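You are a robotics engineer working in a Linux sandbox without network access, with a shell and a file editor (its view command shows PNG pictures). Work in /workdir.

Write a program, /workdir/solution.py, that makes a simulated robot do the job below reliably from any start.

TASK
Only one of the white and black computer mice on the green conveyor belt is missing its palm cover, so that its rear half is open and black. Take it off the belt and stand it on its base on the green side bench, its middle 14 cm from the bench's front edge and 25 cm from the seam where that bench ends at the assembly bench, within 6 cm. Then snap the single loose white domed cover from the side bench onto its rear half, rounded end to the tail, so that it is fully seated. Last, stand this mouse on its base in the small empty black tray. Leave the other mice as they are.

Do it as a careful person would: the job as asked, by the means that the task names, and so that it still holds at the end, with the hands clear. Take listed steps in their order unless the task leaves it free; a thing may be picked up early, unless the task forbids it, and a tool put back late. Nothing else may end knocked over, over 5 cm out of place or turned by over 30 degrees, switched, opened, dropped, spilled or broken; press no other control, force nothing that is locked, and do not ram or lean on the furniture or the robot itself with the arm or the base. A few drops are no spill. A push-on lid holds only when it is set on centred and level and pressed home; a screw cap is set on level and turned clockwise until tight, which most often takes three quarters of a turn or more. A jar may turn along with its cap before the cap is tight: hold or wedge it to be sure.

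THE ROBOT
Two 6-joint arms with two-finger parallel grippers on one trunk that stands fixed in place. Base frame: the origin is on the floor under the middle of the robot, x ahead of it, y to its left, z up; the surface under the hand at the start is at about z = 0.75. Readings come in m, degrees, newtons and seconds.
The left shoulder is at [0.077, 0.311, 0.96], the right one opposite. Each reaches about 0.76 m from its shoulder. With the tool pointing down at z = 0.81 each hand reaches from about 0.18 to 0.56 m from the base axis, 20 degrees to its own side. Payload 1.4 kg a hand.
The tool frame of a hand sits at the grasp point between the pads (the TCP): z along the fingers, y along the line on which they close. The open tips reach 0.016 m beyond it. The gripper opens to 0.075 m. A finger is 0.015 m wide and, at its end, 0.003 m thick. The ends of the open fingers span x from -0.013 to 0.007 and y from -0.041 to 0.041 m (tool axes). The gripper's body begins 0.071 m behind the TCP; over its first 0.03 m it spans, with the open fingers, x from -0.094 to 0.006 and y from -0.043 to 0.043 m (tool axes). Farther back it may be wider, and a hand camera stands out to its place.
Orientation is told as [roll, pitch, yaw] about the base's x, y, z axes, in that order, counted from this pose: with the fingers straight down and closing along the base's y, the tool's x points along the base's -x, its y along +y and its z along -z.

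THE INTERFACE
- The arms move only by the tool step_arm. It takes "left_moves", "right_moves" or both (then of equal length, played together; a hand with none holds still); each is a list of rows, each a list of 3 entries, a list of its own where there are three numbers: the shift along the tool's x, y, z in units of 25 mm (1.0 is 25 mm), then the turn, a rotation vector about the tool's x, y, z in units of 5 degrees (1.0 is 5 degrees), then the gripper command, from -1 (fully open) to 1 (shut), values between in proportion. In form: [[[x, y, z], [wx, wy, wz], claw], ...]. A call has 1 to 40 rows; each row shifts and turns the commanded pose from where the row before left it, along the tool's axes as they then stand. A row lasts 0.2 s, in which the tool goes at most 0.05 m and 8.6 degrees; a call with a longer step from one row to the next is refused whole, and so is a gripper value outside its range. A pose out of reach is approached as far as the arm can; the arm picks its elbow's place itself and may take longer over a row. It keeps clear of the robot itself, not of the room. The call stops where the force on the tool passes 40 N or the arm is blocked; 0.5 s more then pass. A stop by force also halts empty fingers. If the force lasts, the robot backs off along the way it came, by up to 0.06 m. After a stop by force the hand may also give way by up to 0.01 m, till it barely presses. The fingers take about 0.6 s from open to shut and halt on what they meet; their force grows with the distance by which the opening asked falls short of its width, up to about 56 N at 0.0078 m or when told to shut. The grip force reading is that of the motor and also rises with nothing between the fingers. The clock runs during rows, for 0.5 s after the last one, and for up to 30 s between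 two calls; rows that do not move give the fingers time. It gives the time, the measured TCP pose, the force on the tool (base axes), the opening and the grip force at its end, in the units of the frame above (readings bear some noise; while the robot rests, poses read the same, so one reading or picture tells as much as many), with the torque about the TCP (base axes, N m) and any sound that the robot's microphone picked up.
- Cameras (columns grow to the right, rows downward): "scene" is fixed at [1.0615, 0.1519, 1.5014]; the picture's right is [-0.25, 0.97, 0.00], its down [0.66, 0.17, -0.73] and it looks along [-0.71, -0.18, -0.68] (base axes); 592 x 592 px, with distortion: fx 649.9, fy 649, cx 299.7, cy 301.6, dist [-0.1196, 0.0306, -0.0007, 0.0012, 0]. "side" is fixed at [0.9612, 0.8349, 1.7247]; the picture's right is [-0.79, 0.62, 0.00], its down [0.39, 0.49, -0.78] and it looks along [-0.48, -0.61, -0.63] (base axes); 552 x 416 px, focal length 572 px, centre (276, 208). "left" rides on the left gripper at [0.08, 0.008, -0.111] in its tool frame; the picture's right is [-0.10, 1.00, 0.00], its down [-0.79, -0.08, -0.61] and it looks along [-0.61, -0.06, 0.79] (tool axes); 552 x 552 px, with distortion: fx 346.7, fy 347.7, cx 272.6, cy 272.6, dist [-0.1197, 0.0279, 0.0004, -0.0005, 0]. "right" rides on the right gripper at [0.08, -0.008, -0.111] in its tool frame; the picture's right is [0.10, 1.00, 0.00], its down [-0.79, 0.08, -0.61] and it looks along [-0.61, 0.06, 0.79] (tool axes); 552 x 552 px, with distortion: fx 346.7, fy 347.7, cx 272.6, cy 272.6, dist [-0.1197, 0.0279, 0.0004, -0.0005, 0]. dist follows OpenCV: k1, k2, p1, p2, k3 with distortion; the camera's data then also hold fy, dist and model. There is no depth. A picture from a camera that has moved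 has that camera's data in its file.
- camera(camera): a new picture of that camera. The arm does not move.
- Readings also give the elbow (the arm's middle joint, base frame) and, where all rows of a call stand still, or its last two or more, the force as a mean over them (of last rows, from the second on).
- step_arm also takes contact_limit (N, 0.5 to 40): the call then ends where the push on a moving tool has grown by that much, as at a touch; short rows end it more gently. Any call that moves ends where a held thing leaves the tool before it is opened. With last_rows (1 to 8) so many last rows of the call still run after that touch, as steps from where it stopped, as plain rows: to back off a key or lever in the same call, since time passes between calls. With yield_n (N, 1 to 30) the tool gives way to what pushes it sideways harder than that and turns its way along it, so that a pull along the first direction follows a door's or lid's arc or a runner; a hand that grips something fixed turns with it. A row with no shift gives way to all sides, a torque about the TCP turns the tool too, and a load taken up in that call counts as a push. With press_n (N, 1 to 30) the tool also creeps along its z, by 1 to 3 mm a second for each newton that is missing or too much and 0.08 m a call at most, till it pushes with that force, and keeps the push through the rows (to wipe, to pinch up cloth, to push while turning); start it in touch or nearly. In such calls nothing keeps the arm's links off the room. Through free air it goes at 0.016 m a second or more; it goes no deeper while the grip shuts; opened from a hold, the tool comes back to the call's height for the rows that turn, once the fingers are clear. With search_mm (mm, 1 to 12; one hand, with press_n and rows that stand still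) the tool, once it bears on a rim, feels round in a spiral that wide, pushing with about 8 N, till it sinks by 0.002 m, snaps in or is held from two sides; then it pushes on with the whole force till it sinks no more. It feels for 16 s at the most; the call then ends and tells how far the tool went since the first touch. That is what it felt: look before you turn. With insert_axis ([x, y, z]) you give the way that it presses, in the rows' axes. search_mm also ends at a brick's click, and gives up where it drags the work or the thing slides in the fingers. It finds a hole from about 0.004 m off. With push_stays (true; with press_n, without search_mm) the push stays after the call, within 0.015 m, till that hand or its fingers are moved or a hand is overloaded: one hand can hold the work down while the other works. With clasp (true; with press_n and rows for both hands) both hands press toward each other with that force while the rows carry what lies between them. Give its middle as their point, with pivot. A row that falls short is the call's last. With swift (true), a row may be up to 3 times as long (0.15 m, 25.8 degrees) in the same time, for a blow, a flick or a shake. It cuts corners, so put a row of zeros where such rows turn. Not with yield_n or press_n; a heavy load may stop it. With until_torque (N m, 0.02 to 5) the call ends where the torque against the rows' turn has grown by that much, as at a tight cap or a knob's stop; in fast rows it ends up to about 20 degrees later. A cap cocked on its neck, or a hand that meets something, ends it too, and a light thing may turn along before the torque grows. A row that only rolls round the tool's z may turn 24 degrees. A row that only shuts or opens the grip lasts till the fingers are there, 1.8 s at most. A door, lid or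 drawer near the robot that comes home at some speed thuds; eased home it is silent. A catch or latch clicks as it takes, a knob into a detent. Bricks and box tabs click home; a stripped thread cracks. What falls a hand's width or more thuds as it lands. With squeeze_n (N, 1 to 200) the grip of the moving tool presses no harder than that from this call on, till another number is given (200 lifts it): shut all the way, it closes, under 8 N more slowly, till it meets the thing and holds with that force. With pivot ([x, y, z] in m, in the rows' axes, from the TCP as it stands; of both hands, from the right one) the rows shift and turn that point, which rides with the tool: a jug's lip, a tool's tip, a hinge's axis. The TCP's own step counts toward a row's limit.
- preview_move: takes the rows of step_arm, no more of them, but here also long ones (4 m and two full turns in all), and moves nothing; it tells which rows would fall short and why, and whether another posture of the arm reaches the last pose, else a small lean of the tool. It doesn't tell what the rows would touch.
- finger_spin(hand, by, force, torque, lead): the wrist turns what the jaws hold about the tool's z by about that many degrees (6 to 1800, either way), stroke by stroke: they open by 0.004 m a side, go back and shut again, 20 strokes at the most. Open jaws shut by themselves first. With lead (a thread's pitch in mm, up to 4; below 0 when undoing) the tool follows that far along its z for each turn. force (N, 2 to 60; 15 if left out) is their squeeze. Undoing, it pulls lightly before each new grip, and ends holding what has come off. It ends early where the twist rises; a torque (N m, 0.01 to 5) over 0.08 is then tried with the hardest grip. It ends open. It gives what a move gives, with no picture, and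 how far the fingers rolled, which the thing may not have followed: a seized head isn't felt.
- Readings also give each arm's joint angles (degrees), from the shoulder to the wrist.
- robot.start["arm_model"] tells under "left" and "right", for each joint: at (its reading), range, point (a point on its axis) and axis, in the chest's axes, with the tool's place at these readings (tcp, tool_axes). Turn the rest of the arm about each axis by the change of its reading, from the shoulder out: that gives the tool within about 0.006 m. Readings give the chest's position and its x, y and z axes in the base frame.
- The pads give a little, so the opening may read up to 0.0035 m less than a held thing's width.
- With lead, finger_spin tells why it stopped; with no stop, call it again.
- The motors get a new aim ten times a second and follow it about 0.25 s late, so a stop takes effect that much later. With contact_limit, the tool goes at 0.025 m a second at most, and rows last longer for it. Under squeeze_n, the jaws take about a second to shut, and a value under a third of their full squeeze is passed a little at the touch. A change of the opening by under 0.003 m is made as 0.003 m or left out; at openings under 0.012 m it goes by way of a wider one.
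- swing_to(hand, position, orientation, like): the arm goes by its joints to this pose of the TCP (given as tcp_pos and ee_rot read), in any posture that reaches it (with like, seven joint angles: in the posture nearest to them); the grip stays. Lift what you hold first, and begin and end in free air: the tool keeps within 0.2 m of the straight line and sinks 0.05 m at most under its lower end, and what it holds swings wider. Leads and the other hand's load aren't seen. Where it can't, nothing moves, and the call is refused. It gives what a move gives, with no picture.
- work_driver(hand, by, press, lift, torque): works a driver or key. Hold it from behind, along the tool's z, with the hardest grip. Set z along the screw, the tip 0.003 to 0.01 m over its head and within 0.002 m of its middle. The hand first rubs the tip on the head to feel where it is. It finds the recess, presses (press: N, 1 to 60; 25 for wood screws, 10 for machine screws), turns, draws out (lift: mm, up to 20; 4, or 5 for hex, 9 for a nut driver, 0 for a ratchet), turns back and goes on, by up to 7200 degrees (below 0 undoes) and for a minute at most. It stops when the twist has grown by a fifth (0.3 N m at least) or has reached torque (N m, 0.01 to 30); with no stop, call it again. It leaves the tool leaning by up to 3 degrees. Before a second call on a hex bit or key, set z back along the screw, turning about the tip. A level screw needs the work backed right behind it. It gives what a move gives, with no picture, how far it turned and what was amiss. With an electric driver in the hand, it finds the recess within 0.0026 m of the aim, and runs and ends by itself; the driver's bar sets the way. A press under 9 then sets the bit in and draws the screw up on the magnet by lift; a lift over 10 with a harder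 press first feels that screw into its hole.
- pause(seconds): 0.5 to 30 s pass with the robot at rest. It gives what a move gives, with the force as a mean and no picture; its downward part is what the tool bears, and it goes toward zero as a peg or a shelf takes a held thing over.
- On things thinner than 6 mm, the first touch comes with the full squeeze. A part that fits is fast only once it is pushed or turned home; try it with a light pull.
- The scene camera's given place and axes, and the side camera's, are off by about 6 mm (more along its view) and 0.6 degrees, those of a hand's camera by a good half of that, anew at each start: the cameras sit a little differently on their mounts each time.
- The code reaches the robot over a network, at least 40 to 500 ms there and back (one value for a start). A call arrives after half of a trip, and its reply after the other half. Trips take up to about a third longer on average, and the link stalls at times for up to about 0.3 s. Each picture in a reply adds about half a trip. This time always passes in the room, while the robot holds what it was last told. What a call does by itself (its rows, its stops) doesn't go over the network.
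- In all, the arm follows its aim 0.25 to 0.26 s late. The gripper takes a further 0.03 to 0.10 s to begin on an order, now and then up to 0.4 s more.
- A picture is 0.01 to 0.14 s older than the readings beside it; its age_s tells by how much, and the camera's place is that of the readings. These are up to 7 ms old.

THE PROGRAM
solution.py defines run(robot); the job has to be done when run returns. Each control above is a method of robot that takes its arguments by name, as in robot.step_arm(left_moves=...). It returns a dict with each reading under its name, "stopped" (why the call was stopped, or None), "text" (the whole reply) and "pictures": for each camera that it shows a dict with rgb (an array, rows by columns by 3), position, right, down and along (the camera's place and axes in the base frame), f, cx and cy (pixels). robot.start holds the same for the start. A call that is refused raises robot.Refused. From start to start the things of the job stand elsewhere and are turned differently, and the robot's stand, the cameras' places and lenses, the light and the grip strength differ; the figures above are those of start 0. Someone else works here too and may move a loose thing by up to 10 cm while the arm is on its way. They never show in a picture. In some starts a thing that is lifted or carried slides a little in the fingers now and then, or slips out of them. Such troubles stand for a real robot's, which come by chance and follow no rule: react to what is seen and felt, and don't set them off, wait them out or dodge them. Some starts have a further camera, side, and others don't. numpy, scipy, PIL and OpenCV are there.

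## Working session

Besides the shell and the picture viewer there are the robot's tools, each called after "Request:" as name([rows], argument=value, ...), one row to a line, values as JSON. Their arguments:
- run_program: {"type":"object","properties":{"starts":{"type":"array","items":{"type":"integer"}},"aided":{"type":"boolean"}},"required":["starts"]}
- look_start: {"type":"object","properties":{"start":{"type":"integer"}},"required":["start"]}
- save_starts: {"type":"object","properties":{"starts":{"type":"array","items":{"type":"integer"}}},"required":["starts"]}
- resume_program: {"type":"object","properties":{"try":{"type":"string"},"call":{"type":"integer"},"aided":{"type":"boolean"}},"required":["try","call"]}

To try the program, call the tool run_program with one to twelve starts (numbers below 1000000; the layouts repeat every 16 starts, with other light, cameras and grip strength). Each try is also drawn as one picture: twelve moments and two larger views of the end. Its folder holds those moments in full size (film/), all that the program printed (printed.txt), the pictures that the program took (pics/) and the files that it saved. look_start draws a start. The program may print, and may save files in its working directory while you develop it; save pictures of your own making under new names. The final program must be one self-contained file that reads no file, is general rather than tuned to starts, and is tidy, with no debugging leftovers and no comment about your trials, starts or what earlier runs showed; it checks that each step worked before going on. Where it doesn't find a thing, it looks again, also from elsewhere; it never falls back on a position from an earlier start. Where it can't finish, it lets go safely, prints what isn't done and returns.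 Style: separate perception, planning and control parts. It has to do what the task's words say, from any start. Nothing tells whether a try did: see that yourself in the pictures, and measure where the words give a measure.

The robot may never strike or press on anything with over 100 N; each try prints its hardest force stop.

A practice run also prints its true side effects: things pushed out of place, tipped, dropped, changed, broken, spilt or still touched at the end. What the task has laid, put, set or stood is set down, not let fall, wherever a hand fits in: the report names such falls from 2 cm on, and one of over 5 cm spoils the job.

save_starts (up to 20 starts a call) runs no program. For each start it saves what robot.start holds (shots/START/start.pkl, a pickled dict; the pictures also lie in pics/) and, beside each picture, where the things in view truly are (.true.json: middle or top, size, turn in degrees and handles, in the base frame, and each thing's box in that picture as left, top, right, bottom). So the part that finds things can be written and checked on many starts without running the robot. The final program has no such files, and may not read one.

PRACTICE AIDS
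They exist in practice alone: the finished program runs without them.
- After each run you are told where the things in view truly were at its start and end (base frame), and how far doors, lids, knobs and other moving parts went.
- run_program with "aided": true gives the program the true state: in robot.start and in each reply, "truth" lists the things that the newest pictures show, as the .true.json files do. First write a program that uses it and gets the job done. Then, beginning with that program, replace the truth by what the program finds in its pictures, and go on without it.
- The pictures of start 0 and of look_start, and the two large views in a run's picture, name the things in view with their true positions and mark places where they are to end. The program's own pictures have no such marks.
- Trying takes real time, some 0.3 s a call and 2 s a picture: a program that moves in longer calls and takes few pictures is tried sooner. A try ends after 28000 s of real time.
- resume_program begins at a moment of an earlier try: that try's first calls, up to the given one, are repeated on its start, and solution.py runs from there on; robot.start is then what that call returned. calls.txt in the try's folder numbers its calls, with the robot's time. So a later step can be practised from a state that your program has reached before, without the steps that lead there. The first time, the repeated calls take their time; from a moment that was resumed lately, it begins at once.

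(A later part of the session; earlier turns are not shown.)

Request:
run_program(starts=[242544,533537,269730,761299,421060,440517,771958,647431,431752,587593,577098,363003])

```text
start 242544: the program ran to its end; ended at 267 s after 162 calls; force stops 0; side effects: none; picture: runs/052_start242544/film.png
truly, at the start (base frame, m): loose-covered mouse middle [0.583, 0.174, 0.772], turned 64.0 degrees; side bench top [0.34, 0.08, 0.75], turned -90.0 degrees; black tray top [0.318, -0.278, 0.754], turned 28.0 degrees; bag of light guides middle [0.355, 0.5, 0.798], turned -90.0 degrees; white palm cover middle [0.34, -0.07, 0.762], turned -90.0 degrees; black parts tray middle [0.318, -0.278, 0.76], turned 28.0 degrees; frosted light guide middle [0.515, -0.215, 0.757], turned -81.0 degrees; frosted light guide middle [0.53, -0.238, 0.759], turned 0.0 degrees; frosted light guide middle [0.543, -0.225, 0.752], turned -157.0 degrees; left mouse button middle [0.558, -0.024, 0.78], turned to -0.0 degrees (shut 0.0, open 1.0); frosted light guide middle [0.545, -0.239, 0.758], turned -134.0 degrees; frosted light guide middle [0.548, -0.251, 0.76], turned -110.0 degrees; yellow thumb button middle [0.568, -0.04, 0.775], slid to -0.0 (shut 0.0, open 0.001); scroll wheel middle [0.555, -0.004, 0.777], turned to -0.0 degrees (shut 0.0, open 360.0); frosted light guide middle [0.555, -0.264, 0.77], turned -180.0 degrees; yellow speed button middle [0.579, -0.011, 0.787], slid to -0.0 (shut 0.0, open 0.001)
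truly, at the end (base frame, m): loose-covered mouse middle [0.315, -0.276, 0.773], turned 20.0 degrees; side bench top [0.34, 0.08, 0.75], turned -90.0 degrees; black tray top [0.318, -0.278, 0.754], turned 28.0 degrees; bag of light guides middle [0.355, 0.5, 0.798], turned -90.0 degrees; right mouse button middle [0.307, -0.308, 0.781], turned to -0.0 degrees (shut 0.0, open 1.0); scroll wheel middle [0.327, -0.309, 0.778], turned to -0.0 degrees (shut 0.0, open 360.0); yellow speed button middle [0.319, -0.286, 0.788], slid to -0.0 (shut 0.0, open 0.001); left mouse button middle [0.342, -0.295, 0.781], turned to -0.0 degrees (shut 0.0, open 1.0); frosted light guide middle [0.312, -0.266, 0.782], turned 20.0 degrees; yellow thumb button middle [0.349, -0.278, 0.776], slid to -0.0 (shut 0.0, open 0.001); black parts tray middle [0.318, -0.278, 0.76], turned 28.0 degrees; white palm cover middle [0.302, -0.24, 0.778], turned 20.0 degrees; left mouse button middle [0.554, 0.639, 0.78], turned to -0.0 degrees (shut 0.0, open 1.0); right mouse button middle [0.574, 0.318, 0.78], turned to -0.0 degrees (shut 0.0, open 1.0); scroll wheel middle [0.566, 0.3, 0.777], turned to -0.0 degrees (shut 0.0, open 360.0); frosted light guide middle [0.53, -0.238, 0.759], turned 0.0 degrees
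truly, parts that move: left mouse button turns from 0 (shut) to 1 (open) degrees: -0 at the start, -0 to -0 on the way, -0 at the end; yellow thumb button slides from 0 (shut) to 1 (open) mm: -0 at the start, -0 to -0 on the way, -0 at the end; scroll wheel turns from 0 (shut) to 360 (open) degrees: -0 at the start, -0 to -0 on the way, -0 at the end; yellow speed button slides from 0 (shut) to 1 (open) mm: -0 at the start, -0 to -0 on the way, -0 at the end; left mouse button turns from 0 (shut) to 1 (open) degrees: -0 at the start, -0 to -0 on the way, -0 at the end; left mouse button turns from 0 (shut) to 1 (open) degrees: -0 at the start, -0 to -0 on the way, -0 at the end; right mouse button turns from 0 (shut) to 1 (open) degrees: -0 at the start, -0 to -0 on the way, -0 at the end; right mouse button turns from 0 (shut) to 1 (open) degrees: -0 at the start, -0 to -0 on the way, -0 at the end
Done.
end 162 t=267

start 533537: the program ran to its end; ended at 286 s after 155 calls; force stops 0; side effects: none; picture: runs/052_start533537/film.png
truly, at the start (base frame, m): loose-covered mouse middle [0.527, 0.21, 0.772], turned -153.0 degrees; side bench top [0.29, 0.13, 0.75], turned -90.0 degrees; black tray top [0.233, -0.307, 0.754], turned 3.0 degrees; bag of light guides middle [0.305, 0.55, 0.798], turned -90.0 degrees; white palm cover middle [0.29, -0.02, 0.762], turned -90.0 degrees; frosted light guide middle [0.465, -0.165, 0.757], turned -81.0 degrees; frosted light guide middle [0.48, -0.188, 0.759], turned 0.0 degrees; frosted light guide middle [0.493, -0.175, 0.752], turned -157.0 degrees; frosted light guide middle [0.495, -0.189, 0.758], turned -134.0 degrees; frosted light guide middle [0.498, -0.201, 0.76], turned -110.0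 degrees; black parts tray middle [0.233, -0.307, 0.76], turned 3.0 degrees; frosted light guide middle [0.505, -0.214, 0.77], turned -180.0 degrees; frosted light guide middle [0.506, -0.218, 0.761], turned -111.0 degrees; left mouse button middle [0.504, 0.689, 0.78], turned to -0.0 degrees (shut 0.0, open 1.0); frosted light guide middle [0.52, -0.202, 0.767], turned 52.0 degrees; left mouse button middle [0.508, 0.026, 0.78], turned to -0.0 degrees (shut 0.0, open 1.0)
truly, at the end (base frame, m): loose-covered mouse middle [0.227, -0.311, 0.773], turned -148.0 degrees; side bench top [0.29, 0.13, 0.75], turned -90.0 degrees; black tray top [0.233, -0.307, 0.754], turned 3.0 degrees; bag of light guides middle [0.305, 0.55, 0.798], turned -90.0 degrees; white palm cover middle [0.248, -0.343, 0.778], turned -147.0 degrees; frosted light guide middle [0.233, -0.32, 0.782], turned -148.0 degrees; yellow speed button middle [0.222, -0.303, 0.788], slid to -0.0 (shut 0.0, open 0.001); yellow thumb button middle [0.194, -0.317, 0.776], slid to -0.0 (shut 0.0, open 0.001); left mouse button middle [0.198, -0.298, 0.781], turned to -0.0 degrees (shut 0.0, open 1.0); black parts tray middle [0.233, -0.307, 0.76], turned 3.0 degrees; right mouse button middle [0.228, -0.278, 0.781], turned to -0.0 degrees (shut 0.0, open 1.0); scroll wheel middle [0.209, -0.282, 0.778], turned to 0.0 degrees (shut 0.0, open 360.0); right mouse button middle [0.524, 0.368, 0.78], turned to -0.0 degrees (shut 0.0, open 1.0); scroll wheel middle [0.516, 0.35, 0.777], turned to -0.0 degrees (shut 0.0, open 360.0); left mouse button middle [0.524, 0.332, 0.78], turned to -0.0 degrees (shut 0.0, open 1.0); yellow speed button middle [0.541, 0.35, 0.787], slid to -0.0 (shut 0.0, open 0.001)
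truly, parts that move: left mouse button turns from 0 (shut) to 1 (open) degrees: -0 at the start, -0 to -0 on the way, -0 at the end; left mouse button turns from 0 (shut) to 1 (open) degrees: -0 at the start, -0 to -0 on the way, -0 at the end; left mouse button turns from 0 (shut) to 1 (open) degrees: -0 at the start, -0 to -0 on the way, -0 at the end; right mouse button turns from 0 (shut) to 1 (open) degrees: -0 at the start, -0 to -0 on the way, -0 at the end; scroll wheel turns from 0 (shut) to 360 (open) degrees: -0 at the start, -0 to -0 on the way, -0 at the end; left mouse button turns from 0 (shut) to 1 (open) degrees: -0 at the start, -0 to -0 on the way, -0 at the end; yellow speed button slides from 0 (shut) to 1 (open) mm: -0 at the start, -0 to -0 on the way, -0 at the end; yellow thumb button slides from 0 (shut) to 1 (open) mm: -0 at the start, -0 to -0 on the way, -0 at the end
Done.
end 155 t=285

start 269730: the program ran to its end; ended at 291 s after 158 calls; force stops 0; side effects: none; picture: runs/052_start269730/film.png
truly, at the start (base frame, m): loose-covered mouse middle [0.607, 0.21, 0.772], turned 120.0 degrees; side bench top [0.34, 0.13, 0.75], turned -90.0 degrees; black tray top [0.272, -0.299, 0.754], turned 167.0 degrees; bag of light guides middle [0.355, 0.55, 0.798], turned -90.0 degrees; white palm cover middle [0.34, -0.02, 0.762], turned -90.0 degrees; black parts tray middle [0.272, -0.299, 0.76], turned 167.0 degrees; frosted light guide middle [0.515, -0.165, 0.757], turned -81.0 degrees; left mouse button middle [0.554, 0.689, 0.78], turned to -0.0 degrees (shut 0.0, open 1.0); frosted light guide middle [0.53, -0.188, 0.759], turned 0.0 degrees; frosted light guide middle [0.543, -0.175, 0.752],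 turned -157.0 degrees; scroll wheel middle [0.55, 0.709, 0.777], turned to -0.0 degrees (shut 0.0, open 360.0); frosted light guide middle [0.545, -0.189, 0.758], turned -134.0 degrees; right mouse button middle [0.574, 0.368, 0.78], turned to -0.0 degrees (shut 0.0, open 1.0); frosted light guide middle [0.548, -0.201, 0.76], turned -110.0 degrees; frosted light guide middle [0.555, -0.214, 0.77], turned -180.0 degrees; scroll wheel middle [0.566, 0.35, 0.777], turned to -0.0 degrees (shut 0.0, open 360.0)
truly, at the end (base frame, m): loose-covered mouse middle [0.272, -0.3, 0.773], turned 166.0 degrees; side bench top [0.34, 0.13, 0.75], turned -90.0 degrees; black tray top [0.272, -0.299, 0.754], turned 167.0 degrees; bag of light guides middle [0.355, 0.55, 0.798], turned -90.0 degrees; white palm cover middle [0.263, -0.338, 0.778], turned 167.0 degrees; frosted light guide middle [0.27, -0.311, 0.782], turned 166.0 degrees; yellow speed button middle [0.274, -0.291, 0.788], slid to -0.0 (shut 0.0, open 0.001); right mouse button middle [0.296, -0.279, 0.781], turned to -0.0 degrees (shut 0.0, open 1.0); yellow thumb button middle [0.245, -0.281, 0.776], slid to -0.0 (shut 0.0, open 0.001); black parts tray middle [0.272, -0.299, 0.76], turned 167.0 degrees; left mouse button middle [0.261, -0.27, 0.781], turned to -0.0 degrees (shut 0.0, open 1.0); scroll wheel middle [0.28, -0.267, 0.778], turned to -0.0 degrees (shut 0.0, open 360.0); right mouse button middle [0.574, 0.368, 0.78], turned to -0.0 degrees (shut 0.0, open 1.0); scroll wheel middle [0.566, 0.35, 0.777], turned to -0.0 degrees (shut 0.0, open 360.0); left mouse button middle [0.574, 0.332, 0.78], turned to -0.0 degrees (shut 0.0, open 1.0); yellow speed button middle [0.591, 0.35, 0.787], slid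 to -0.0 (shut 0.0, open 0.001)
truly, parts that move: left mouse button turns from 0 (shut) to 1 (open) degrees: -0 at the start, -0 to -0 on the way, -0 at the end; scroll wheel turns from 0 (shut) to 360 (open) degrees: -0 at the start, -0 to -0 on the way, -0 at the end; right mouse button turns from 0 (shut) to 1 (open) degrees: -0 at the start, -0 to -0 on the way, -0 at the end; scroll wheel turns from 0 (shut) to 360 (open) degrees: -0 at the start, -0 to -0 on the way, -0 at the end; yellow thumb button slides from 0 (shut) to 1 (open) mm: -0 at the start, -0 to -0 on the way, -0 at the end; scroll wheel turns from 0 (shut) to 360 (open) degrees: -0 at the start, -0 to -0 on the way, -0 at the end; right mouse button turns from 0 (shut) to 1 (open) degrees: -0 at the start, -0 to -0 on the way, -0 at the end; left mouse button turns from 0 (shut) to 1 (open) degrees: -0 at the start, -0 to -0 on the way, -0 at the end
Done.
end 158 t=290

start 761299: the program ran to its end; ended at 326 s after 158 calls; force stops 0; side effects: none; picture: runs/052_start761299/film.png
truly, at the start (base frame, m): loose-covered mouse middle [0.597, 0.141, 0.772], turned -150.0 degrees; side bench top [0.34, 0.08, 0.75], turned -90.0 degrees; black tray top [0.317, -0.334, 0.754], turned -41.0 degrees; bag of light guides middle [0.355, 0.5, 0.798], turned -90.0 degrees; white palm cover middle [0.34, -0.07, 0.762], turned -90.0 degrees; frosted light guide middle [0.515, -0.215, 0.757], turned -81.0 degrees; black parts tray middle [0.317, -0.334, 0.76], turned -41.0 degrees; frosted light guide middle [0.53, -0.238, 0.759], turned 0.0 degrees; frosted light guide middle [0.543, -0.225, 0.752], turned -157.0 degrees; frosted light guide middle [0.545, -0.239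, 0.758], turned -134.0 degrees; frosted light guide middle [0.548, -0.251, 0.76], turned -110.0 degrees; frosted light guide middle [0.555, -0.264, 0.77], turned -180.0 degrees; frosted light guide middle [0.556, -0.268, 0.761], turned -111.0 degrees; frosted light guide middle [0.57, -0.252, 0.767], turned 52.0 degrees; left mouse button middle [0.558, -0.024, 0.78], turned to -0.0 degrees (shut 0.0, open 1.0); yellow thumb button middle [0.568, -0.04, 0.775], slid to -0.0 (shut 0.0, open 0.001)
truly, at the end (base frame, m): loose-covered mouse middle [0.316, -0.333, 0.773], turned 139.0 degrees; side bench top [0.34, 0.08, 0.75], turned -90.0 degrees; black tray top [0.317, -0.334, 0.754], turned -41.0 degrees; bag of light guides middle [0.355, 0.5, 0.798], turned -90.0 degrees; white palm cover middle [0.29, -0.362, 0.778], turned 138.0 degrees; frosted light guide middle [0.309, -0.341, 0.782], turned 139.0 degrees; yellow speed button middle [0.322, -0.326, 0.788], slid to -0.0 (shut 0.0, open 0.001); right mouse button middle [0.347, -0.325, 0.781], turned to -0.0 degrees (shut 0.0, open 1.0); yellow thumb button middle [0.301, -0.304, 0.776], slid to -0.0 (shut 0.0, open 0.001); left mouse button middle [0.319, -0.301, 0.781], turned to -0.0 degrees (shut 0.0, open 1.0); black parts tray middle [0.317, -0.334, 0.76], turned -41.0 degrees; scroll wheel middle [0.338, -0.307, 0.778], turned to 0.0 degrees (shut 0.0, open 360.0); left mouse button middle [0.554, 0.639, 0.78], turned to -0.0 degrees (shut 0.0, open 1.0); right mouse button middle [0.574, 0.318, 0.78], turned to -0.0 degrees (shut 0.0, open 1.0); scroll wheel middle [0.566, 0.3, 0.777], turned to -0.0 degrees (shut 0.0, open 360.0); frosted light guide middle [0.53, -0.238, 0.759], turned 0.0 degrees
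truly, parts that move: left mouse button turns from 0 (shut) to 1 (open) degrees: -0 at the start, -0 to -0 on the way, -0 at the end; yellow thumb button slides from 0 (shut) to 1 (open) mm: -0 at the start, -0 to -0 on the way, -0 at the end; scroll wheel turns from 0 (shut) to 360 (open) degrees: -0 at the start, -0 to -0 on the way, -0 at the end; right mouse button turns from 0 (shut) to 1 (open) degrees: -0 at the start, -0 to -0 on the way, -0 at the end; scroll wheel turns from 0 (shut) to 360 (open) degrees: -0 at the start, -0 to -0 on the way, -0 at the end; right mouse button turns from 0 (shut) to 1 (open) degrees: -0 at the start, -0 to -0 on the way, -0 at the end; left mouse button turns from 0 (shut) to 1 (open) degrees: -0 at the start, -0 to -0 on the way, -0 at the end; scroll wheel turns from 0 (shut) to 360 (open) degrees: -0 at the start, -0 to -0 on the way, -0 at the end
Done.
end 158 t=325

start 421060: the program ran to its end; ended at 268 s after 155 calls; force stops 0; side effects: none; picture: runs/052_start421060/film.png
truly, at the start (base frame, m): loose-covered mouse middle [0.577, 0.2, 0.772], turned -74.0 degrees; side bench top [0.34, 0.13, 0.75], turned -90.0 degrees; black tray top [0.292, -0.299, 0.754], turned 143.0 degrees; bag of light guides middle [0.355, 0.55, 0.798], turned -90.0 degrees; white palm cover middle [0.34, -0.02, 0.762], turned -90.0 degrees; black parts tray middle [0.292, -0.299, 0.76], turned 143.0 degrees; left mouse button middle [0.554, 0.689, 0.78], turned to -0.0 degrees (shut 0.0, open 1.0); frosted light guide middle [0.515, -0.165, 0.757], turned -81.0 degrees; right mouse button middle [0.574, 0.368, 0.78], turned to -0.0 degrees (shut 0.0, open 1.0); scroll wheel middle [0.566, 0.35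, 0.777], turned to -0.0 degrees (shut 0.0, open 360.0); frosted light guide middle [0.53, -0.188, 0.759], turned 0.0 degrees; right mouse button middle [0.562, 0.724, 0.78], turned to -0.0 degrees (shut 0.0, open 1.0); frosted light guide middle [0.545, -0.189, 0.758], turned -134.0 degrees; yellow speed button middle [0.591, 0.35, 0.787], slid to -0.0 (shut 0.0, open 0.001); frosted light guide middle [0.543, -0.175, 0.752], turned -157.0 degrees; left mouse button middle [0.574, 0.332, 0.78], turned to -0.0 degrees (shut 0.0, open 1.0)
truly, at the end (base frame, m): loose-covered mouse middle [0.295, -0.301, 0.773], turned -44.0 degrees; side bench top [0.34, 0.13, 0.75], turned -90.0 degrees; black tray top [0.292, -0.299, 0.754], turned 143.0 degrees; bag of light guides middle [0.355, 0.55, 0.798], turned -90.0 degrees; left mouse button middle [0.289, -0.333, 0.781], turned to -0.0 degrees (shut 0.0, open 1.0); yellow thumb button middle [0.308, -0.332, 0.776], slid to -0.0 (shut 0.0, open 0.001); scroll wheel middle [0.271, -0.326, 0.778], turned to 0.0 degrees (shut 0.0, open 360.0); yellow speed button middle [0.288, -0.308, 0.788], slid to -0.0 (shut 0.0, open 0.001); right mouse button middle [0.263, -0.307, 0.781], turned to -0.0 degrees (shut 0.0, open 1.0); frosted light guide middle [0.302, -0.293, 0.782], turned -44.0 degrees; black parts tray middle [0.292, -0.299, 0.76], turned 143.0 degrees; white palm cover middle [0.322, -0.273, 0.778], turned -44.0 degrees; right mouse button middle [0.574, 0.368, 0.78], turned to -0.0 degrees (shut 0.0, open 1.0); scroll wheel middle [0.566, 0.35, 0.777], turned to -0.0 degrees (shut 0.0, open 360.0); left mouse button middle [0.574, 0.332, 0.78], turned to -0.0 degrees (shut 0.0, open 1.0); yellow speed button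 middle [0.591, 0.35, 0.787], slid to -0.0 (shut 0.0, open 0.001)
truly, parts that move: left mouse button turns from 0 (shut) to 1 (open) degrees: -0 at the start, -0 to -0 on the way, -0 at the end; right mouse button turns from 0 (shut) to 1 (open) degrees: -0 at the start, -0 to -0 on the way, -0 at the end; scroll wheel turns from 0 (shut) to 360 (open) degrees: -0 at the start, -0 to -0 on the way, 0 at the end; right mouse button turns from 0 (shut) to 1 (open) degrees: -0 at the start, -0 to -0 on the way, -0 at the end; yellow speed button slides from 0 (shut) to 1 (open) mm: -0 at the start, -0 to -0 on the way, -0 at the end; left mouse button turns from 0 (shut) to 1 (open) degrees: -0 at the start, -0 to -0 on the way, -0 at the end; right mouse button turns from 0 (shut) to 1 (open) degrees: -0 at the start, -0 to -0 on the way, -0 at the end; left mouse button turns from 0 (shut) to 1 (open) degrees: -0 at the start, -0 to -0 on the way, -0 at the end
Done.
end 155 t=267

start 440517: the program ran to its end; ended at 245 s after 153 calls; force stops 0; side effects: none; picture: runs/052_start440517/film.png
truly, at the start (base frame, m): loose-covered mouse middle [0.636, 0.129, 0.772], turned -155.0 degrees; side bench top [0.34, 0.08, 0.75], turned -90.0 degrees; black tray top [0.35, -0.358, 0.754], turned -168.0 degrees; bag of light guides middle [0.355, 0.5, 0.798], turned -90.0 degrees; white palm cover middle [0.34, -0.07, 0.762], turned -90.0 degrees; black parts tray middle [0.35, -0.358, 0.76], turned -168.0 degrees; frosted light guide middle [0.515, -0.215, 0.757], turned -81.0 degrees; frosted light guide middle [0.53, -0.238, 0.759], turned 0.0 degrees; frosted light guide middle [0.543, -0.225, 0.752], turned -157.0 degrees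; frosted light guide middle [0.545, -0.239, 0.758], turned -134.0 degrees; frosted light guide middle [0.548, -0.251, 0.76], turned -110.0 degrees; frosted light guide middle [0.555, -0.264, 0.77], turned -180.0 degrees; frosted light guide middle [0.556, -0.268, 0.761], turned -111.0 degrees; frosted light guide middle [0.57, -0.252, 0.767], turned 52.0 degrees; frosted light guide middle [0.562, -0.274, 0.754], turned -131.0 degrees; frosted light guide middle [0.57, -0.275, 0.762], turned -8.0 degrees
truly, at the end (base frame, m): loose-covered mouse middle [0.355, -0.356, 0.773], turned 12.0 degrees; side bench top [0.34, 0.08, 0.75], turned -90.0 degrees; black tray top [0.35, -0.358, 0.754], turned -168.0 degrees; bag of light guides middle [0.355, 0.5, 0.798], turned -90.0 degrees; right mouse button middle [0.342, -0.386, 0.781], turned to -0.0 degrees (shut 0.0, open 1.0); yellow speed button middle [0.357, -0.366, 0.788], slid to -0.0 (shut 0.0, open 0.001); scroll wheel middle [0.362, -0.39, 0.778], turned to -0.0 degrees (shut 0.0, open 360.0); left mouse button middle [0.378, -0.378, 0.781], turned to -0.0 degrees (shut 0.0, open 1.0); frosted light guide middle [0.352, -0.346, 0.782], turned 12.0 degrees; yellow thumb button middle [0.387, -0.362, 0.776], slid to -0.0 (shut 0.0, open 0.001); white palm cover middle [0.346, -0.319, 0.778], turned 12.0 degrees; black parts tray middle [0.35, -0.358, 0.76], turned -168.0 degrees; right mouse button middle [0.574, 0.318, 0.78], turned to -0.0 degrees (shut 0.0, open 1.0); scroll wheel middle [0.566, 0.3, 0.777], turned to -0.0 degrees (shut 0.0, open 360.0); frosted light guide middle [0.53, -0.238, 0.759], turned 0.0 degrees; frosted light guide middle [0.556, -0.268, 0.761], turned -111.0 degrees
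truly, parts that move: left mouse button turns from 0 (shut) to 1 (open) degrees: -0 at the start, -0 to -0 on the way, -0 at the end; scroll wheel turns from 0 (shut) to 360 (open) degrees: -0 at the start, -0 to -0 on the way, -0 at the end; right mouse button turns from 0 (shut) to 1 (open) degrees: -0 at the start, -0 to -0 on the way, -0 at the end; scroll wheel turns from 0 (shut) to 360 (open) degrees: -0 at the start, -0 to -0 on the way, -0 at the end; right mouse button turns from 0 (shut) to 1 (open) degrees: -0 at the start, -0 to -0 on the way, -0 at the end; yellow thumb button slides from 0 (shut) to 1 (open) mm: -0 at the start, -0 to -0 on the way, -0 at the end; left mouse button turns from 0 (shut) to 1 (open) degrees: -0 at the start, -0 to -0 on the way, -0 at the end; yellow speed button slides from 0 (shut) to 1 (open) mm: -0 at the start, -0 to -0 on the way, -0 at the end
Done.
end 153 t=244

start 771958: the program ran to its end; ended at 252 s after 158 calls; force stops 0; side effects: none; picture: runs/052_start771958/film.png
truly, at the start (base frame, m): loose-covered mouse middle [0.694, 0.196, 0.772], turned 77.0 degrees; side bench top [0.39, 0.13, 0.75], turned -90.0 degrees; black tray top [0.414, -0.223, 0.754], turned 88.0 degrees; white palm cover middle [0.39, -0.02, 0.762], turned -90.0 degrees; black parts tray middle [0.414, -0.223, 0.76], turned 88.0 degrees; frosted light guide middle [0.565, -0.165, 0.757], turned -81.0 degrees; frosted light guide middle [0.58, -0.188, 0.759], turned 0.0 degrees; frosted light guide middle [0.593, -0.175, 0.752], turned -157.0 degrees; frosted light guide middle [0.595, -0.189, 0.758], turned -134.0 degrees; left mouse button middle [0.608, 0.026, 0.78], turned to -0.0 degrees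 (shut 0.0, open 1.0); frosted light guide middle [0.598, -0.201, 0.76], turned -110.0 degrees; scroll wheel middle [0.605, 0.046, 0.777], turned to -0.0 degrees (shut 0.0, open 360.0); yellow thumb button middle [0.618, 0.01, 0.775], slid to -0.0 (shut 0.0, open 0.001); frosted light guide middle [0.605, -0.214, 0.77], turned -179.0 degrees; frosted light guide middle [0.606, -0.218, 0.761], turned -111.0 degrees; yellow speed button middle [0.629, 0.039, 0.787], slid to -0.0 (shut 0.0, open 0.001)
truly, at the end (base frame, m): loose-covered mouse middle [0.412, -0.223, 0.773], turned 96.0 degrees; side bench top [0.39, 0.13, 0.75], turned -90.0 degrees; black tray top [0.414, -0.223, 0.754], turned 88.0 degrees; bag of light guides middle [0.405, 0.551, 0.798], turned -90.0 degrees; white palm cover middle [0.374, -0.227, 0.778], turned 97.0 degrees; frosted light guide middle [0.402, -0.224, 0.782], turned 96.0 degrees; yellow speed button middle [0.422, -0.222, 0.788], slid to -0.0 (shut 0.0, open 0.001); right mouse button middle [0.441, -0.238, 0.781], turned to -0.0 degrees (shut 0.0, open 1.0); black parts tray middle [0.414, -0.223, 0.76], turned 88.0 degrees; scroll wheel middle [0.447, -0.219, 0.778], turned to -0.0 degrees (shut 0.0, open 360.0); left mouse button middle [0.437, -0.202, 0.781], turned to -0.0 degrees (shut 0.0, open 1.0); yellow thumb button middle [0.422, -0.191, 0.776], slid to -0.0 (shut 0.0, open 0.001); scroll wheel middle [0.616, 0.35, 0.777], turned to -0.0 degrees (shut 0.0, open 360.0); right mouse button middle [0.624, 0.368, 0.78], turned to -0.0 degrees (shut 0.0, open 1.0); left mouse button middle [0.624, 0.332, 0.78], turned to -0.0 degrees (shut 0.0, open 1.0); yellow speed button middle [0.641, 0.35, 0.787], slid to -0.0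 (shut 0.0, open 0.001)
truly, parts that move: left mouse button turns from 0 (shut) to 1 (open) degrees: -0 at the start, -0 to -0 on the way, -0 at the end; scroll wheel turns from 0 (shut) to 360 (open) degrees: -0 at the start, -0 to -0 on the way, -0 at the end; yellow thumb button slides from 0 (shut) to 1 (open) mm: -0 at the start, -0 to -0 on the way, -0 at the end; yellow speed button slides from 0 (shut) to 1 (open) mm: -0 at the start, -0 to -0 on the way, -0 at the end; right mouse button turns from 0 (shut) to 1 (open) degrees: -0 at the start, -0 to -0 on the way, -0 at the end; left mouse button turns from 0 (shut) to 1 (open) degrees: -0 at the start, -0 to -0 on the way, -0 at the end; left mouse button turns from 0 (shut) to 1 (open) degrees: -0 at the start, -0 to -0 on the way, -0 at the end; right mouse button turns from 0 (shut) to 1 (open) degrees: -0 at the start, -0 to -0 on the way, -0 at the end
Done.
end 158 t=251

start 647431: the program ran to its end; ended at 256 s after 144 calls; force stops 0; side effects: none; picture: runs/052_start647431/film.png
truly, at the start (base frame, m): loose-covered mouse middle [0.625, 0.195, 0.772], turned 99.0 degrees; side bench top [0.34, 0.08, 0.75], turned -90.0 degrees; black tray top [0.289, -0.324, 0.754], turned 54.0 degrees; bag of light guides middle [0.355, 0.5, 0.798], turned -90.0 degrees; white palm cover middle [0.34, -0.07, 0.762], turned -90.0 degrees; black parts tray middle [0.289, -0.324, 0.76], turned 54.0 degrees; frosted light guide middle [0.515, -0.215, 0.757], turned -81.0 degrees; frosted light guide middle [0.53, -0.238, 0.759], turned 0.0 degrees; frosted light guide middle [0.543, -0.225, 0.752], turned -157.0 degrees; frosted light guide middle [0.545, -0.239, 0.758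], turned -134.0 degrees; frosted light guide middle [0.548, -0.251, 0.76], turned -110.0 degrees; frosted light guide middle [0.555, -0.264, 0.77], turned -180.0 degrees; left mouse button middle [0.558, -0.024, 0.78], turned to -0.0 degrees (shut 0.0, open 1.0); yellow thumb button middle [0.568, -0.04, 0.775], slid to -0.0 (shut 0.0, open 0.001); frosted light guide middle [0.556, -0.268, 0.761], turned -111.0 degrees; scroll wheel middle [0.555, -0.004, 0.777], turned to -0.0 degrees (shut 0.0, open 360.0)
truly, at the end (base frame, m): loose-covered mouse middle [0.291, -0.325, 0.773], turned 54.0 degrees; side bench top [0.34, 0.08, 0.75], turned -90.0 degrees; black tray top [0.289, -0.324, 0.754], turned 54.0 degrees; bag of light guides middle [0.355, 0.5, 0.798], turned -90.0 degrees; right mouse button middle [0.301, -0.355, 0.781], turned to -0.0 degrees (shut 0.0, open 1.0); yellow speed button middle [0.298, -0.33, 0.788], slid to -0.0 (shut 0.0, open 0.001); scroll wheel middle [0.318, -0.345, 0.778], turned to -0.0 degrees (shut 0.0, open 360.0); frosted light guide middle [0.282, -0.318, 0.782], turned 54.0 degrees; left mouse button middle [0.323, -0.325, 0.781], turned to -0.0 degrees (shut 0.0, open 1.0); white palm cover middle [0.259, -0.302, 0.778], turned 54.0 degrees; yellow thumb button middle [0.319, -0.307, 0.776], slid to -0.0 (shut 0.0, open 0.001); black parts tray middle [0.289, -0.324, 0.76], turned 54.0 degrees; left mouse button middle [0.554, 0.639, 0.78], turned to -0.0 degrees (shut 0.0, open 1.0); right mouse button middle [0.574, 0.318, 0.78], turned to -0.0 degrees (shut 0.0, open 1.0); right mouse button middle [0.562, 0.674, 0.78], turned to -0.0 degrees (shut 0.0, open 1.0); frosted light guide middle [0.53, -0.238, 0.759],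 turned 0.0 degrees
truly, parts that move: left mouse button turns from 0 (shut) to 1 (open) degrees: -0 at the start, -0 to -0 on the way, -0 at the end; yellow thumb button slides from 0 (shut) to 1 (open) mm: -0 at the start, -0 to -0 on the way, -0 at the end; scroll wheel turns from 0 (shut) to 360 (open) degrees: -0 at the start, -0 to -0 on the way, -0 at the end; left mouse button turns from 0 (shut) to 1 (open) degrees: -0 at the start, -0 to -0 on the way, -0 at the end; left mouse button turns from 0 (shut) to 1 (open) degrees: -0 at the start, -0 to -0 on the way, -0 at the end; right mouse button turns from 0 (shut) to 1 (open) degrees: -0 at the start, -0 to -0 on the way, -0 at the end; right mouse button turns from 0 (shut) to 1 (open) degrees: -0 at the start, -0 to -0 on the way, -0 at the end; right mouse button turns from 0 (shut) to 1 (open) degrees: -0 at the start, -0 to -0 on the way, -0 at the end
Done.
end 144 t=255

start 431752: the program ran to its end; ended at 287 s after 164 calls; force stops 0; side effects: none; picture: runs/052_start431752/film.png
truly, at the start (base frame, m): loose-covered mouse middle [0.695, 0.179, 0.772], turned -116.0 degrees; side bench top [0.34, 0.08, 0.75], turned -90.0 degrees; black tray top [0.366, -0.364, 0.754], turned -168.0 degrees; bag of light guides middle [0.355, 0.5, 0.798], turned -90.0 degrees; white palm cover middle [0.34, -0.07, 0.762], turned -90.0 degrees; left mouse button middle [0.554, 0.639, 0.78], turned to -0.0 degrees (shut 0.0, open 1.0); yellow thumb button middle [0.564, 0.623, 0.775], slid to -0.0 (shut 0.0, open 0.001); black parts tray middle [0.366, -0.364, 0.76], turned -168.0 degrees; frosted light guide middle [0.515, -0.215, 0.757], turned -81.0 degrees; right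 mouse button middle [0.562, 0.674, 0.78], turned to -0.0 degrees (shut 0.0, open 1.0); finished mouse middle [0.584, 0.65, 0.772], turned -104.0 degrees; frosted light guide middle [0.53, -0.238, 0.759], turned 0.0 degrees; right mouse button middle [0.574, 0.318, 0.78], turned to -0.0 degrees (shut 0.0, open 1.0); frosted light guide middle [0.543, -0.225, 0.752], turned -157.0 degrees; frosted light guide middle [0.545, -0.239, 0.758], turned -134.0 degrees; scroll wheel middle [0.566, 0.3, 0.777], turned to -0.0 degrees (shut 0.0, open 360.0)
truly, at the end (base frame, m): loose-covered mouse middle [0.368, -0.366, 0.773], turned 177.0 degrees; side bench top [0.34, 0.08, 0.75], turned -90.0 degrees; black tray top [0.366, -0.364, 0.754], turned -168.0 degrees; bag of light guides middle [0.355, 0.5, 0.798], turned -90.0 degrees; white palm cover middle [0.366, -0.405, 0.778], turned 177.0 degrees; frosted light guide middle [0.368, -0.377, 0.782], turned 177.0 degrees; yellow speed button middle [0.369, -0.357, 0.788], slid to -0.0 (shut 0.0, open 0.001); yellow thumb button middle [0.338, -0.352, 0.776], slid to -0.0 (shut 0.0, open 0.001); left mouse button middle [0.351, -0.339, 0.781], turned to -0.0 degrees (shut 0.0, open 1.0); scroll wheel middle [0.37, -0.332, 0.778], turned to 0.0 degrees (shut 0.0, open 360.0); right mouse button middle [0.388, -0.341, 0.781], turned to -0.0 degrees (shut 0.0, open 1.0); black parts tray middle [0.366, -0.364, 0.76], turned -168.0 degrees; left mouse button middle [0.554, 0.639, 0.78], turned to -0.0 degrees (shut 0.0, open 1.0); yellow thumb button middle [0.564, 0.623, 0.775], slid to -0.0 (shut 0.0, open 0.001); frosted light guide middle [0.53, -0.238, 0.759], turned 0.0 degrees; frosted light guide middle [0.555,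 -0.264, 0.77], turned -180.0 degrees
truly, parts that move: left mouse button turns from 0 (shut) to 1 (open) degrees: -0 at the start, -0 to -0 on the way, -0 at the end; yellow thumb button slides from 0 (shut) to 1 (open) mm: -0 at the start, -0 to -0 on the way, -0 at the end; right mouse button turns from 0 (shut) to 1 (open) degrees: -0 at the start, -0 to -0 on the way, -0 at the end; right mouse button turns from 0 (shut) to 1 (open) degrees: -0 at the start, -0 to -0 on the way, -0 at the end; scroll wheel turns from 0 (shut) to 360 (open) degrees: -0 at the start, -0 to -0 on the way, 0 at the end; left mouse button turns from 0 (shut) to 1 (open) degrees: -0 at the start, -0 to -0 on the way, -0 at the end; left mouse button turns from 0 (shut) to 1 (open) degrees: -0 at the start, -0 to -0 on the way, -0 at the end; left mouse button turns from 0 (shut) to 1 (open) degrees: -0 at the start, -0 to -0 on the way, -0 at the end
Done.
end 164 t=287

start 587593: the program ran to its end; ended at 362 s after 227 calls; force stops 0; side effects: none; picture: runs/052_start587593/film.png
truly, at the start (base frame, m): loose-covered mouse middle [0.631, 0.243, 0.772], turned -82.0 degrees; side bench top [0.34, 0.13, 0.75], turned -90.0 degrees; black tray top [0.361, -0.317, 0.754], turned 162.0 degrees; bag of light guides middle [0.355, 0.55, 0.798], turned -90.0 degrees; white palm cover middle [0.34, -0.02, 0.762], turned -90.0 degrees; black parts tray middle [0.361, -0.317, 0.76], turned 162.0 degrees; frosted light guide middle [0.515, -0.165, 0.757], turned -81.0 degrees; frosted light guide middle [0.53, -0.188, 0.759], turned 0.0 degrees; left mouse button middle [0.558, 0.026, 0.78], turned to -0.0 degrees (shut 0.0, open 1.0); frosted light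 guide middle [0.543, -0.175, 0.752], turned -157.0 degrees; scroll wheel middle [0.555, 0.046, 0.777], turned to -0.0 degrees (shut 0.0, open 360.0); frosted light guide middle [0.545, -0.189, 0.758], turned -134.0 degrees; yellow thumb button middle [0.568, 0.01, 0.775], slid to -0.0 (shut 0.0, open 0.001); frosted light guide middle [0.548, -0.201, 0.76], turned -110.0 degrees; frosted light guide middle [0.555, -0.214, 0.77], turned -180.0 degrees; yellow speed button middle [0.579, 0.039, 0.787], slid to -0.0 (shut 0.0, open 0.001)
truly, at the end (base frame, m): loose-covered mouse middle [0.364, -0.314, 0.773], turned -25.0 degrees; side bench top [0.34, 0.13, 0.75], turned -90.0 degrees; black tray top [0.361, -0.317, 0.754], turned 162.0 degrees; bag of light guides middle [0.355, 0.55, 0.798], turned -90.0 degrees; scroll wheel middle [0.349, -0.345, 0.778], turned to -0.0 degrees (shut 0.0, open 360.0); right mouse button middle [0.336, -0.33, 0.781], turned to -0.0 degrees (shut 0.0, open 1.0); left mouse button middle [0.369, -0.346, 0.781], turned to -0.0 degrees (shut 0.0, open 1.0); yellow speed button middle [0.36, -0.323, 0.788], slid to -0.0 (shut 0.0, open 0.001); yellow thumb button middle [0.386, -0.339, 0.776], slid to -0.0 (shut 0.0, open 0.001); frosted light guide middle [0.368, -0.305, 0.782], turned -25.0 degrees; black parts tray middle [0.361, -0.317, 0.76], turned 162.0 degrees; white palm cover middle [0.38, -0.279, 0.778], turned -25.0 degrees; right mouse button middle [0.574, 0.368, 0.78], turned to -0.0 degrees (shut 0.0, open 1.0); scroll wheel middle [0.566, 0.35, 0.777], turned to -0.0 degrees (shut 0.0, open 360.0); left mouse button middle [0.574, 0.332, 0.78], turned to -0.0 degrees (shut 0.0, open 1.0); yellow speed button middle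 [0.591, 0.35, 0.787], slid to -0.0 (shut 0.0, open 0.001)
truly, parts that move: left mouse button turns from 0 (shut) to 1 (open) degrees: -0 at the start, -0 to -0 on the way, -0 at the end; scroll wheel turns from 0 (shut) to 360 (open) degrees: -0 at the start, -0 to -0 on the way, -0 at the end; yellow thumb button slides from 0 (shut) to 1 (open) mm: -0 at the start, -0 to -0 on the way, -0 at the end; yellow speed button slides from 0 (shut) to 1 (open) mm: -0 at the start, -0 to -0 on the way, -0 at the end; right mouse button turns from 0 (shut) to 1 (open) degrees: -0 at the start, -0 to -0 on the way, -0 at the end; scroll wheel turns from 0 (shut) to 360 (open) degrees: -0 at the start, -0 to -0 on the way, -0 at the end; left mouse button turns from 0 (shut) to 1 (open) degrees: -0 at the start, -0 to -0 on the way, -0 at the end; left mouse button turns from 0 (shut) to 1 (open) degrees: -0 at the start, -0 to -0 on the way, -0 at the end
Looking again, because the left arm was stopped
Done.
end 227 t=361

start 577098: the program ran to its end; ended at 243 s after 157 calls; force stops 0; side effects: none; picture: runs/052_start577098/film.png
truly, at the start (base frame, m): loose-covered mouse middle [0.697, 0.188, 0.772], turned -93.0 degrees; side bench top [0.39, 0.18, 0.75], turned -90.0 degrees; black tray top [0.421, -0.154, 0.754], turned 13.0 degrees; white palm cover middle [0.39, 0.03, 0.762], turned -90.0 degrees; black parts tray middle [0.421, -0.154, 0.76], turned 13.0 degrees; scroll wheel middle [0.605, 0.096, 0.777], turned to -0.0 degrees (shut 0.0, open 360.0); right mouse button middle [0.618, 0.111, 0.78], turned to -0.0 degrees (shut 0.0, open 1.0); left mouse button middle [0.608, 0.076, 0.78], turned to -0.0 degrees (shut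 0.0, open 1.0); yellow speed button middle [0.629, 0.089, 0.787], slid to -0.0 (shut 0.0, open 0.001); yellow thumb button middle [0.618, 0.06, 0.775], slid to -0.0 (shut 0.0, open 0.001); scroll wheel middle [0.662, 0.19, 0.777], turned to -0.0 degrees (shut 0.0, open 360.0); finished mouse middle [0.638, 0.087, 0.772], turned -105.0 degrees; frosted light guide middle [0.565, -0.115, 0.757], turned -81.0 degrees; frosted light guide middle [0.649, 0.084, 0.781], turned -105.0 degrees; left mouse button middle [0.669, 0.171, 0.78], turned to -0.0 degrees (shut 0.0, open 1.0); right mouse button middle [0.671, 0.208, 0.78], turned to -0.0 degrees (shut 0.0, open 1.0)
truly, at the end (base frame, m): loose-covered mouse middle [0.42, -0.157, 0.773], turned -145.0 degrees; side bench top [0.39, 0.18, 0.75], turned -90.0 degrees; black tray top [0.421, -0.154, 0.754], turned 13.0 degrees; bag of light guides middle [0.405, 0.6, 0.798], turned -90.0 degrees; white palm cover middle [0.443, -0.189, 0.778], turned -145.0 degrees; yellow thumb button middle [0.388, -0.165, 0.776], slid to -0.0 (shut 0.0, open 0.001); frosted light guide middle [0.426, -0.166, 0.782], turned -145.0 degrees; left mouse button middle [0.39, -0.146, 0.781], turned to -0.0 degrees (shut 0.0, open 1.0); yellow speed button middle [0.415, -0.149, 0.788], slid to -0.0 (shut 0.0, open 0.001); scroll wheel middle [0.616, 0.4, 0.777], turned to -0.0 degrees (shut 0.0, open 360.0); right mouse button middle [0.624, 0.418, 0.78], turned to -0.0 degrees (shut 0.0, open 1.0); black parts tray middle [0.421, -0.154, 0.76], turned 13.0 degrees; scroll wheel middle [0.4, -0.129, 0.778], turned to -0.0 degrees (shut 0.0, open 360.0); left mouse button middle [0.624, 0.382, 0.78], turned to -0.0 degrees (shut 0.0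, open 1.0); right mouse button middle [0.42, -0.125, 0.781], turned to -0.0 degrees (shut 0.0, open 1.0); yellow speed button middle [0.641, 0.4, 0.787], slid to -0.0 (shut 0.0, open 0.001)
truly, parts that move: scroll wheel turns from 0 (shut) to 360 (open) degrees: -0 at the start, -0 to -0 on the way, -0 at the end; right mouse button turns from 0 (shut) to 1 (open) degrees: -0 at the start, -0 to -0 on the way, -0 at the end; left mouse button turns from 0 (shut) to 1 (open) degrees: -0 at the start, -0 to -0 on the way, -0 at the end; yellow speed button slides from 0 (shut) to 1 (open) mm: -0 at the start, -0 to -0 on the way, -0 at the end; yellow thumb button slides from 0 (shut) to 1 (open) mm: -0 at the start, -0 to -0 on the way, -0 at the end; scroll wheel turns from 0 (shut) to 360 (open) degrees: -0 at the start, -0 to -0 on the way, -0 at the end; left mouse button turns from 0 (shut) to 1 (open) degrees: -0 at the start, -0 to 0.2 on the way, 0.2 at the end; right mouse button turns from 0 (shut) to 1 (open) degrees: -0 at the start, -0 to 0.1 on the way, 0.1 at the end
Done.
end 157 t=243

start 363003: the program ran to its end; ended at 241 s after 167 calls; force stops 0; side effects: none; picture: runs/052_start363003/film.png
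truly, at the start (base frame, m): loose-covered mouse middle [0.583, 0.157, 0.772], turned -99.0 degrees; side bench top [0.34, 0.13, 0.75], turned -90.0 degrees; black tray top [0.316, -0.187, 0.754], turned 36.0 degrees; white palm cover middle [0.34, -0.02, 0.762], turned -90.0 degrees; black parts tray middle [0.316, -0.187, 0.76], turned 36.0 degrees; scroll wheel middle [0.548, 0.162, 0.777], turned to -0.0 degrees (shut 0.0, open 360.0); right mouse button middle [0.559, 0.179, 0.78], turned to -0.0 degrees (shut 0.0, open 1.0); left mouse button middle [0.554, 0.143, 0.78], turned to -0.0 degrees (shut 0.0, open 1.0); yellow speed button middle [0.573, 0.158, 0.787], slid to -0.0 (shut 0.0, open 0.001); frosted light guide middle [0.515, -0.165, 0.757], turned -81.0 degrees; yellow thumb button middle [0.565, 0.128, 0.775], slid to -0.0 (shut 0.0, open 0.001); frosted light guide middle [0.53, -0.188, 0.759], turned 0.0 degrees; frosted light guide middle [0.593, 0.155, 0.781], turned -99.0 degrees; frosted light guide middle [0.543, -0.175, 0.752], turned -157.0 degrees; frosted light guide middle [0.545, -0.189, 0.758], turned -134.0 degrees; frosted light guide middle [0.548, -0.201, 0.76], turned -110.0 degrees
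truly, at the end (base frame, m): loose-covered mouse middle [0.315, -0.187, 0.773], turned -143.0 degrees; side bench top [0.34, 0.13, 0.75], turned -90.0 degrees; black tray top [0.316, -0.187, 0.754], turned 36.0 degrees; bag of light guides middle [0.355, 0.55, 0.798], turned -90.0 degrees; white palm cover middle [0.338, -0.218, 0.778], turned -144.0 degrees; frosted light guide middle [0.322, -0.195, 0.782], turned -143.0 degrees; yellow thumb button middle [0.283, -0.195, 0.776], slid to -0.0 (shut 0.0, open 0.001); yellow speed button middle [0.31, -0.179, 0.788], slid to -0.0 (shut 0.0, open 0.001); left mouse button middle [0.285, -0.176, 0.781], turned to -0.0 degrees (shut 0.0, open 1.0); black parts tray middle [0.316, -0.187, 0.76], turned 36.0 degrees; scroll wheel middle [0.295, -0.159, 0.778], turned to -0.0 degrees (shut 0.0, open 360.0); right mouse button middle [0.314, -0.155, 0.781], turned to -0.0 degrees (shut 0.0, open 1.0); right mouse button middle [0.574, 0.368, 0.78], turned to -0.0 degrees (shut 0.0, open 1.0); scroll wheel middle [0.566, 0.35, 0.777], turned to -0.0 degrees (shut 0.0, open 360.0); left mouse button middle [0.574, 0.332, 0.78], turned to -0.0 degrees (shut 0.0, open 1.0); yellow speed button middle [0.591, 0.35, 0.787], slid to -0.0 (shut 0.0, open 0.001)
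truly, parts that move: scroll wheel turns from 0 (shut) to 360 (open) degrees: -0 at the start, -0 to -0 on the way, -0 at the end; right mouse button turns from 0 (shut) to 1 (open) degrees: -0 at the start, -0 to -0 on the way, -0 at the end; left mouse button turns from 0 (shut) to 1 (open) degrees: -0 at the start, -0 to -0 on the way, -0 at the end; yellow speed button slides from 0 (shut) to 1 (open) mm: -0 at the start, -0 to -0 on the way, -0 at the end; yellow thumb button slides from 0 (shut) to 1 (open) mm: -0 at the start, -0 to -0 on the way, -0 at the end; right mouse button turns from 0 (shut) to 1 (open) degrees: -0 at the start, -0 to -0 on the way, -0 at the end; left mouse button turns from 0 (shut) to 1 (open) degrees: -0 at the start, -0 to -0 on the way, -0 at the end; left mouse button turns from 0 (shut) to 1 (open) degrees: -0 at the start, -0 to -0 on the way, -0 at the end
Done.
end 167 t=240
```

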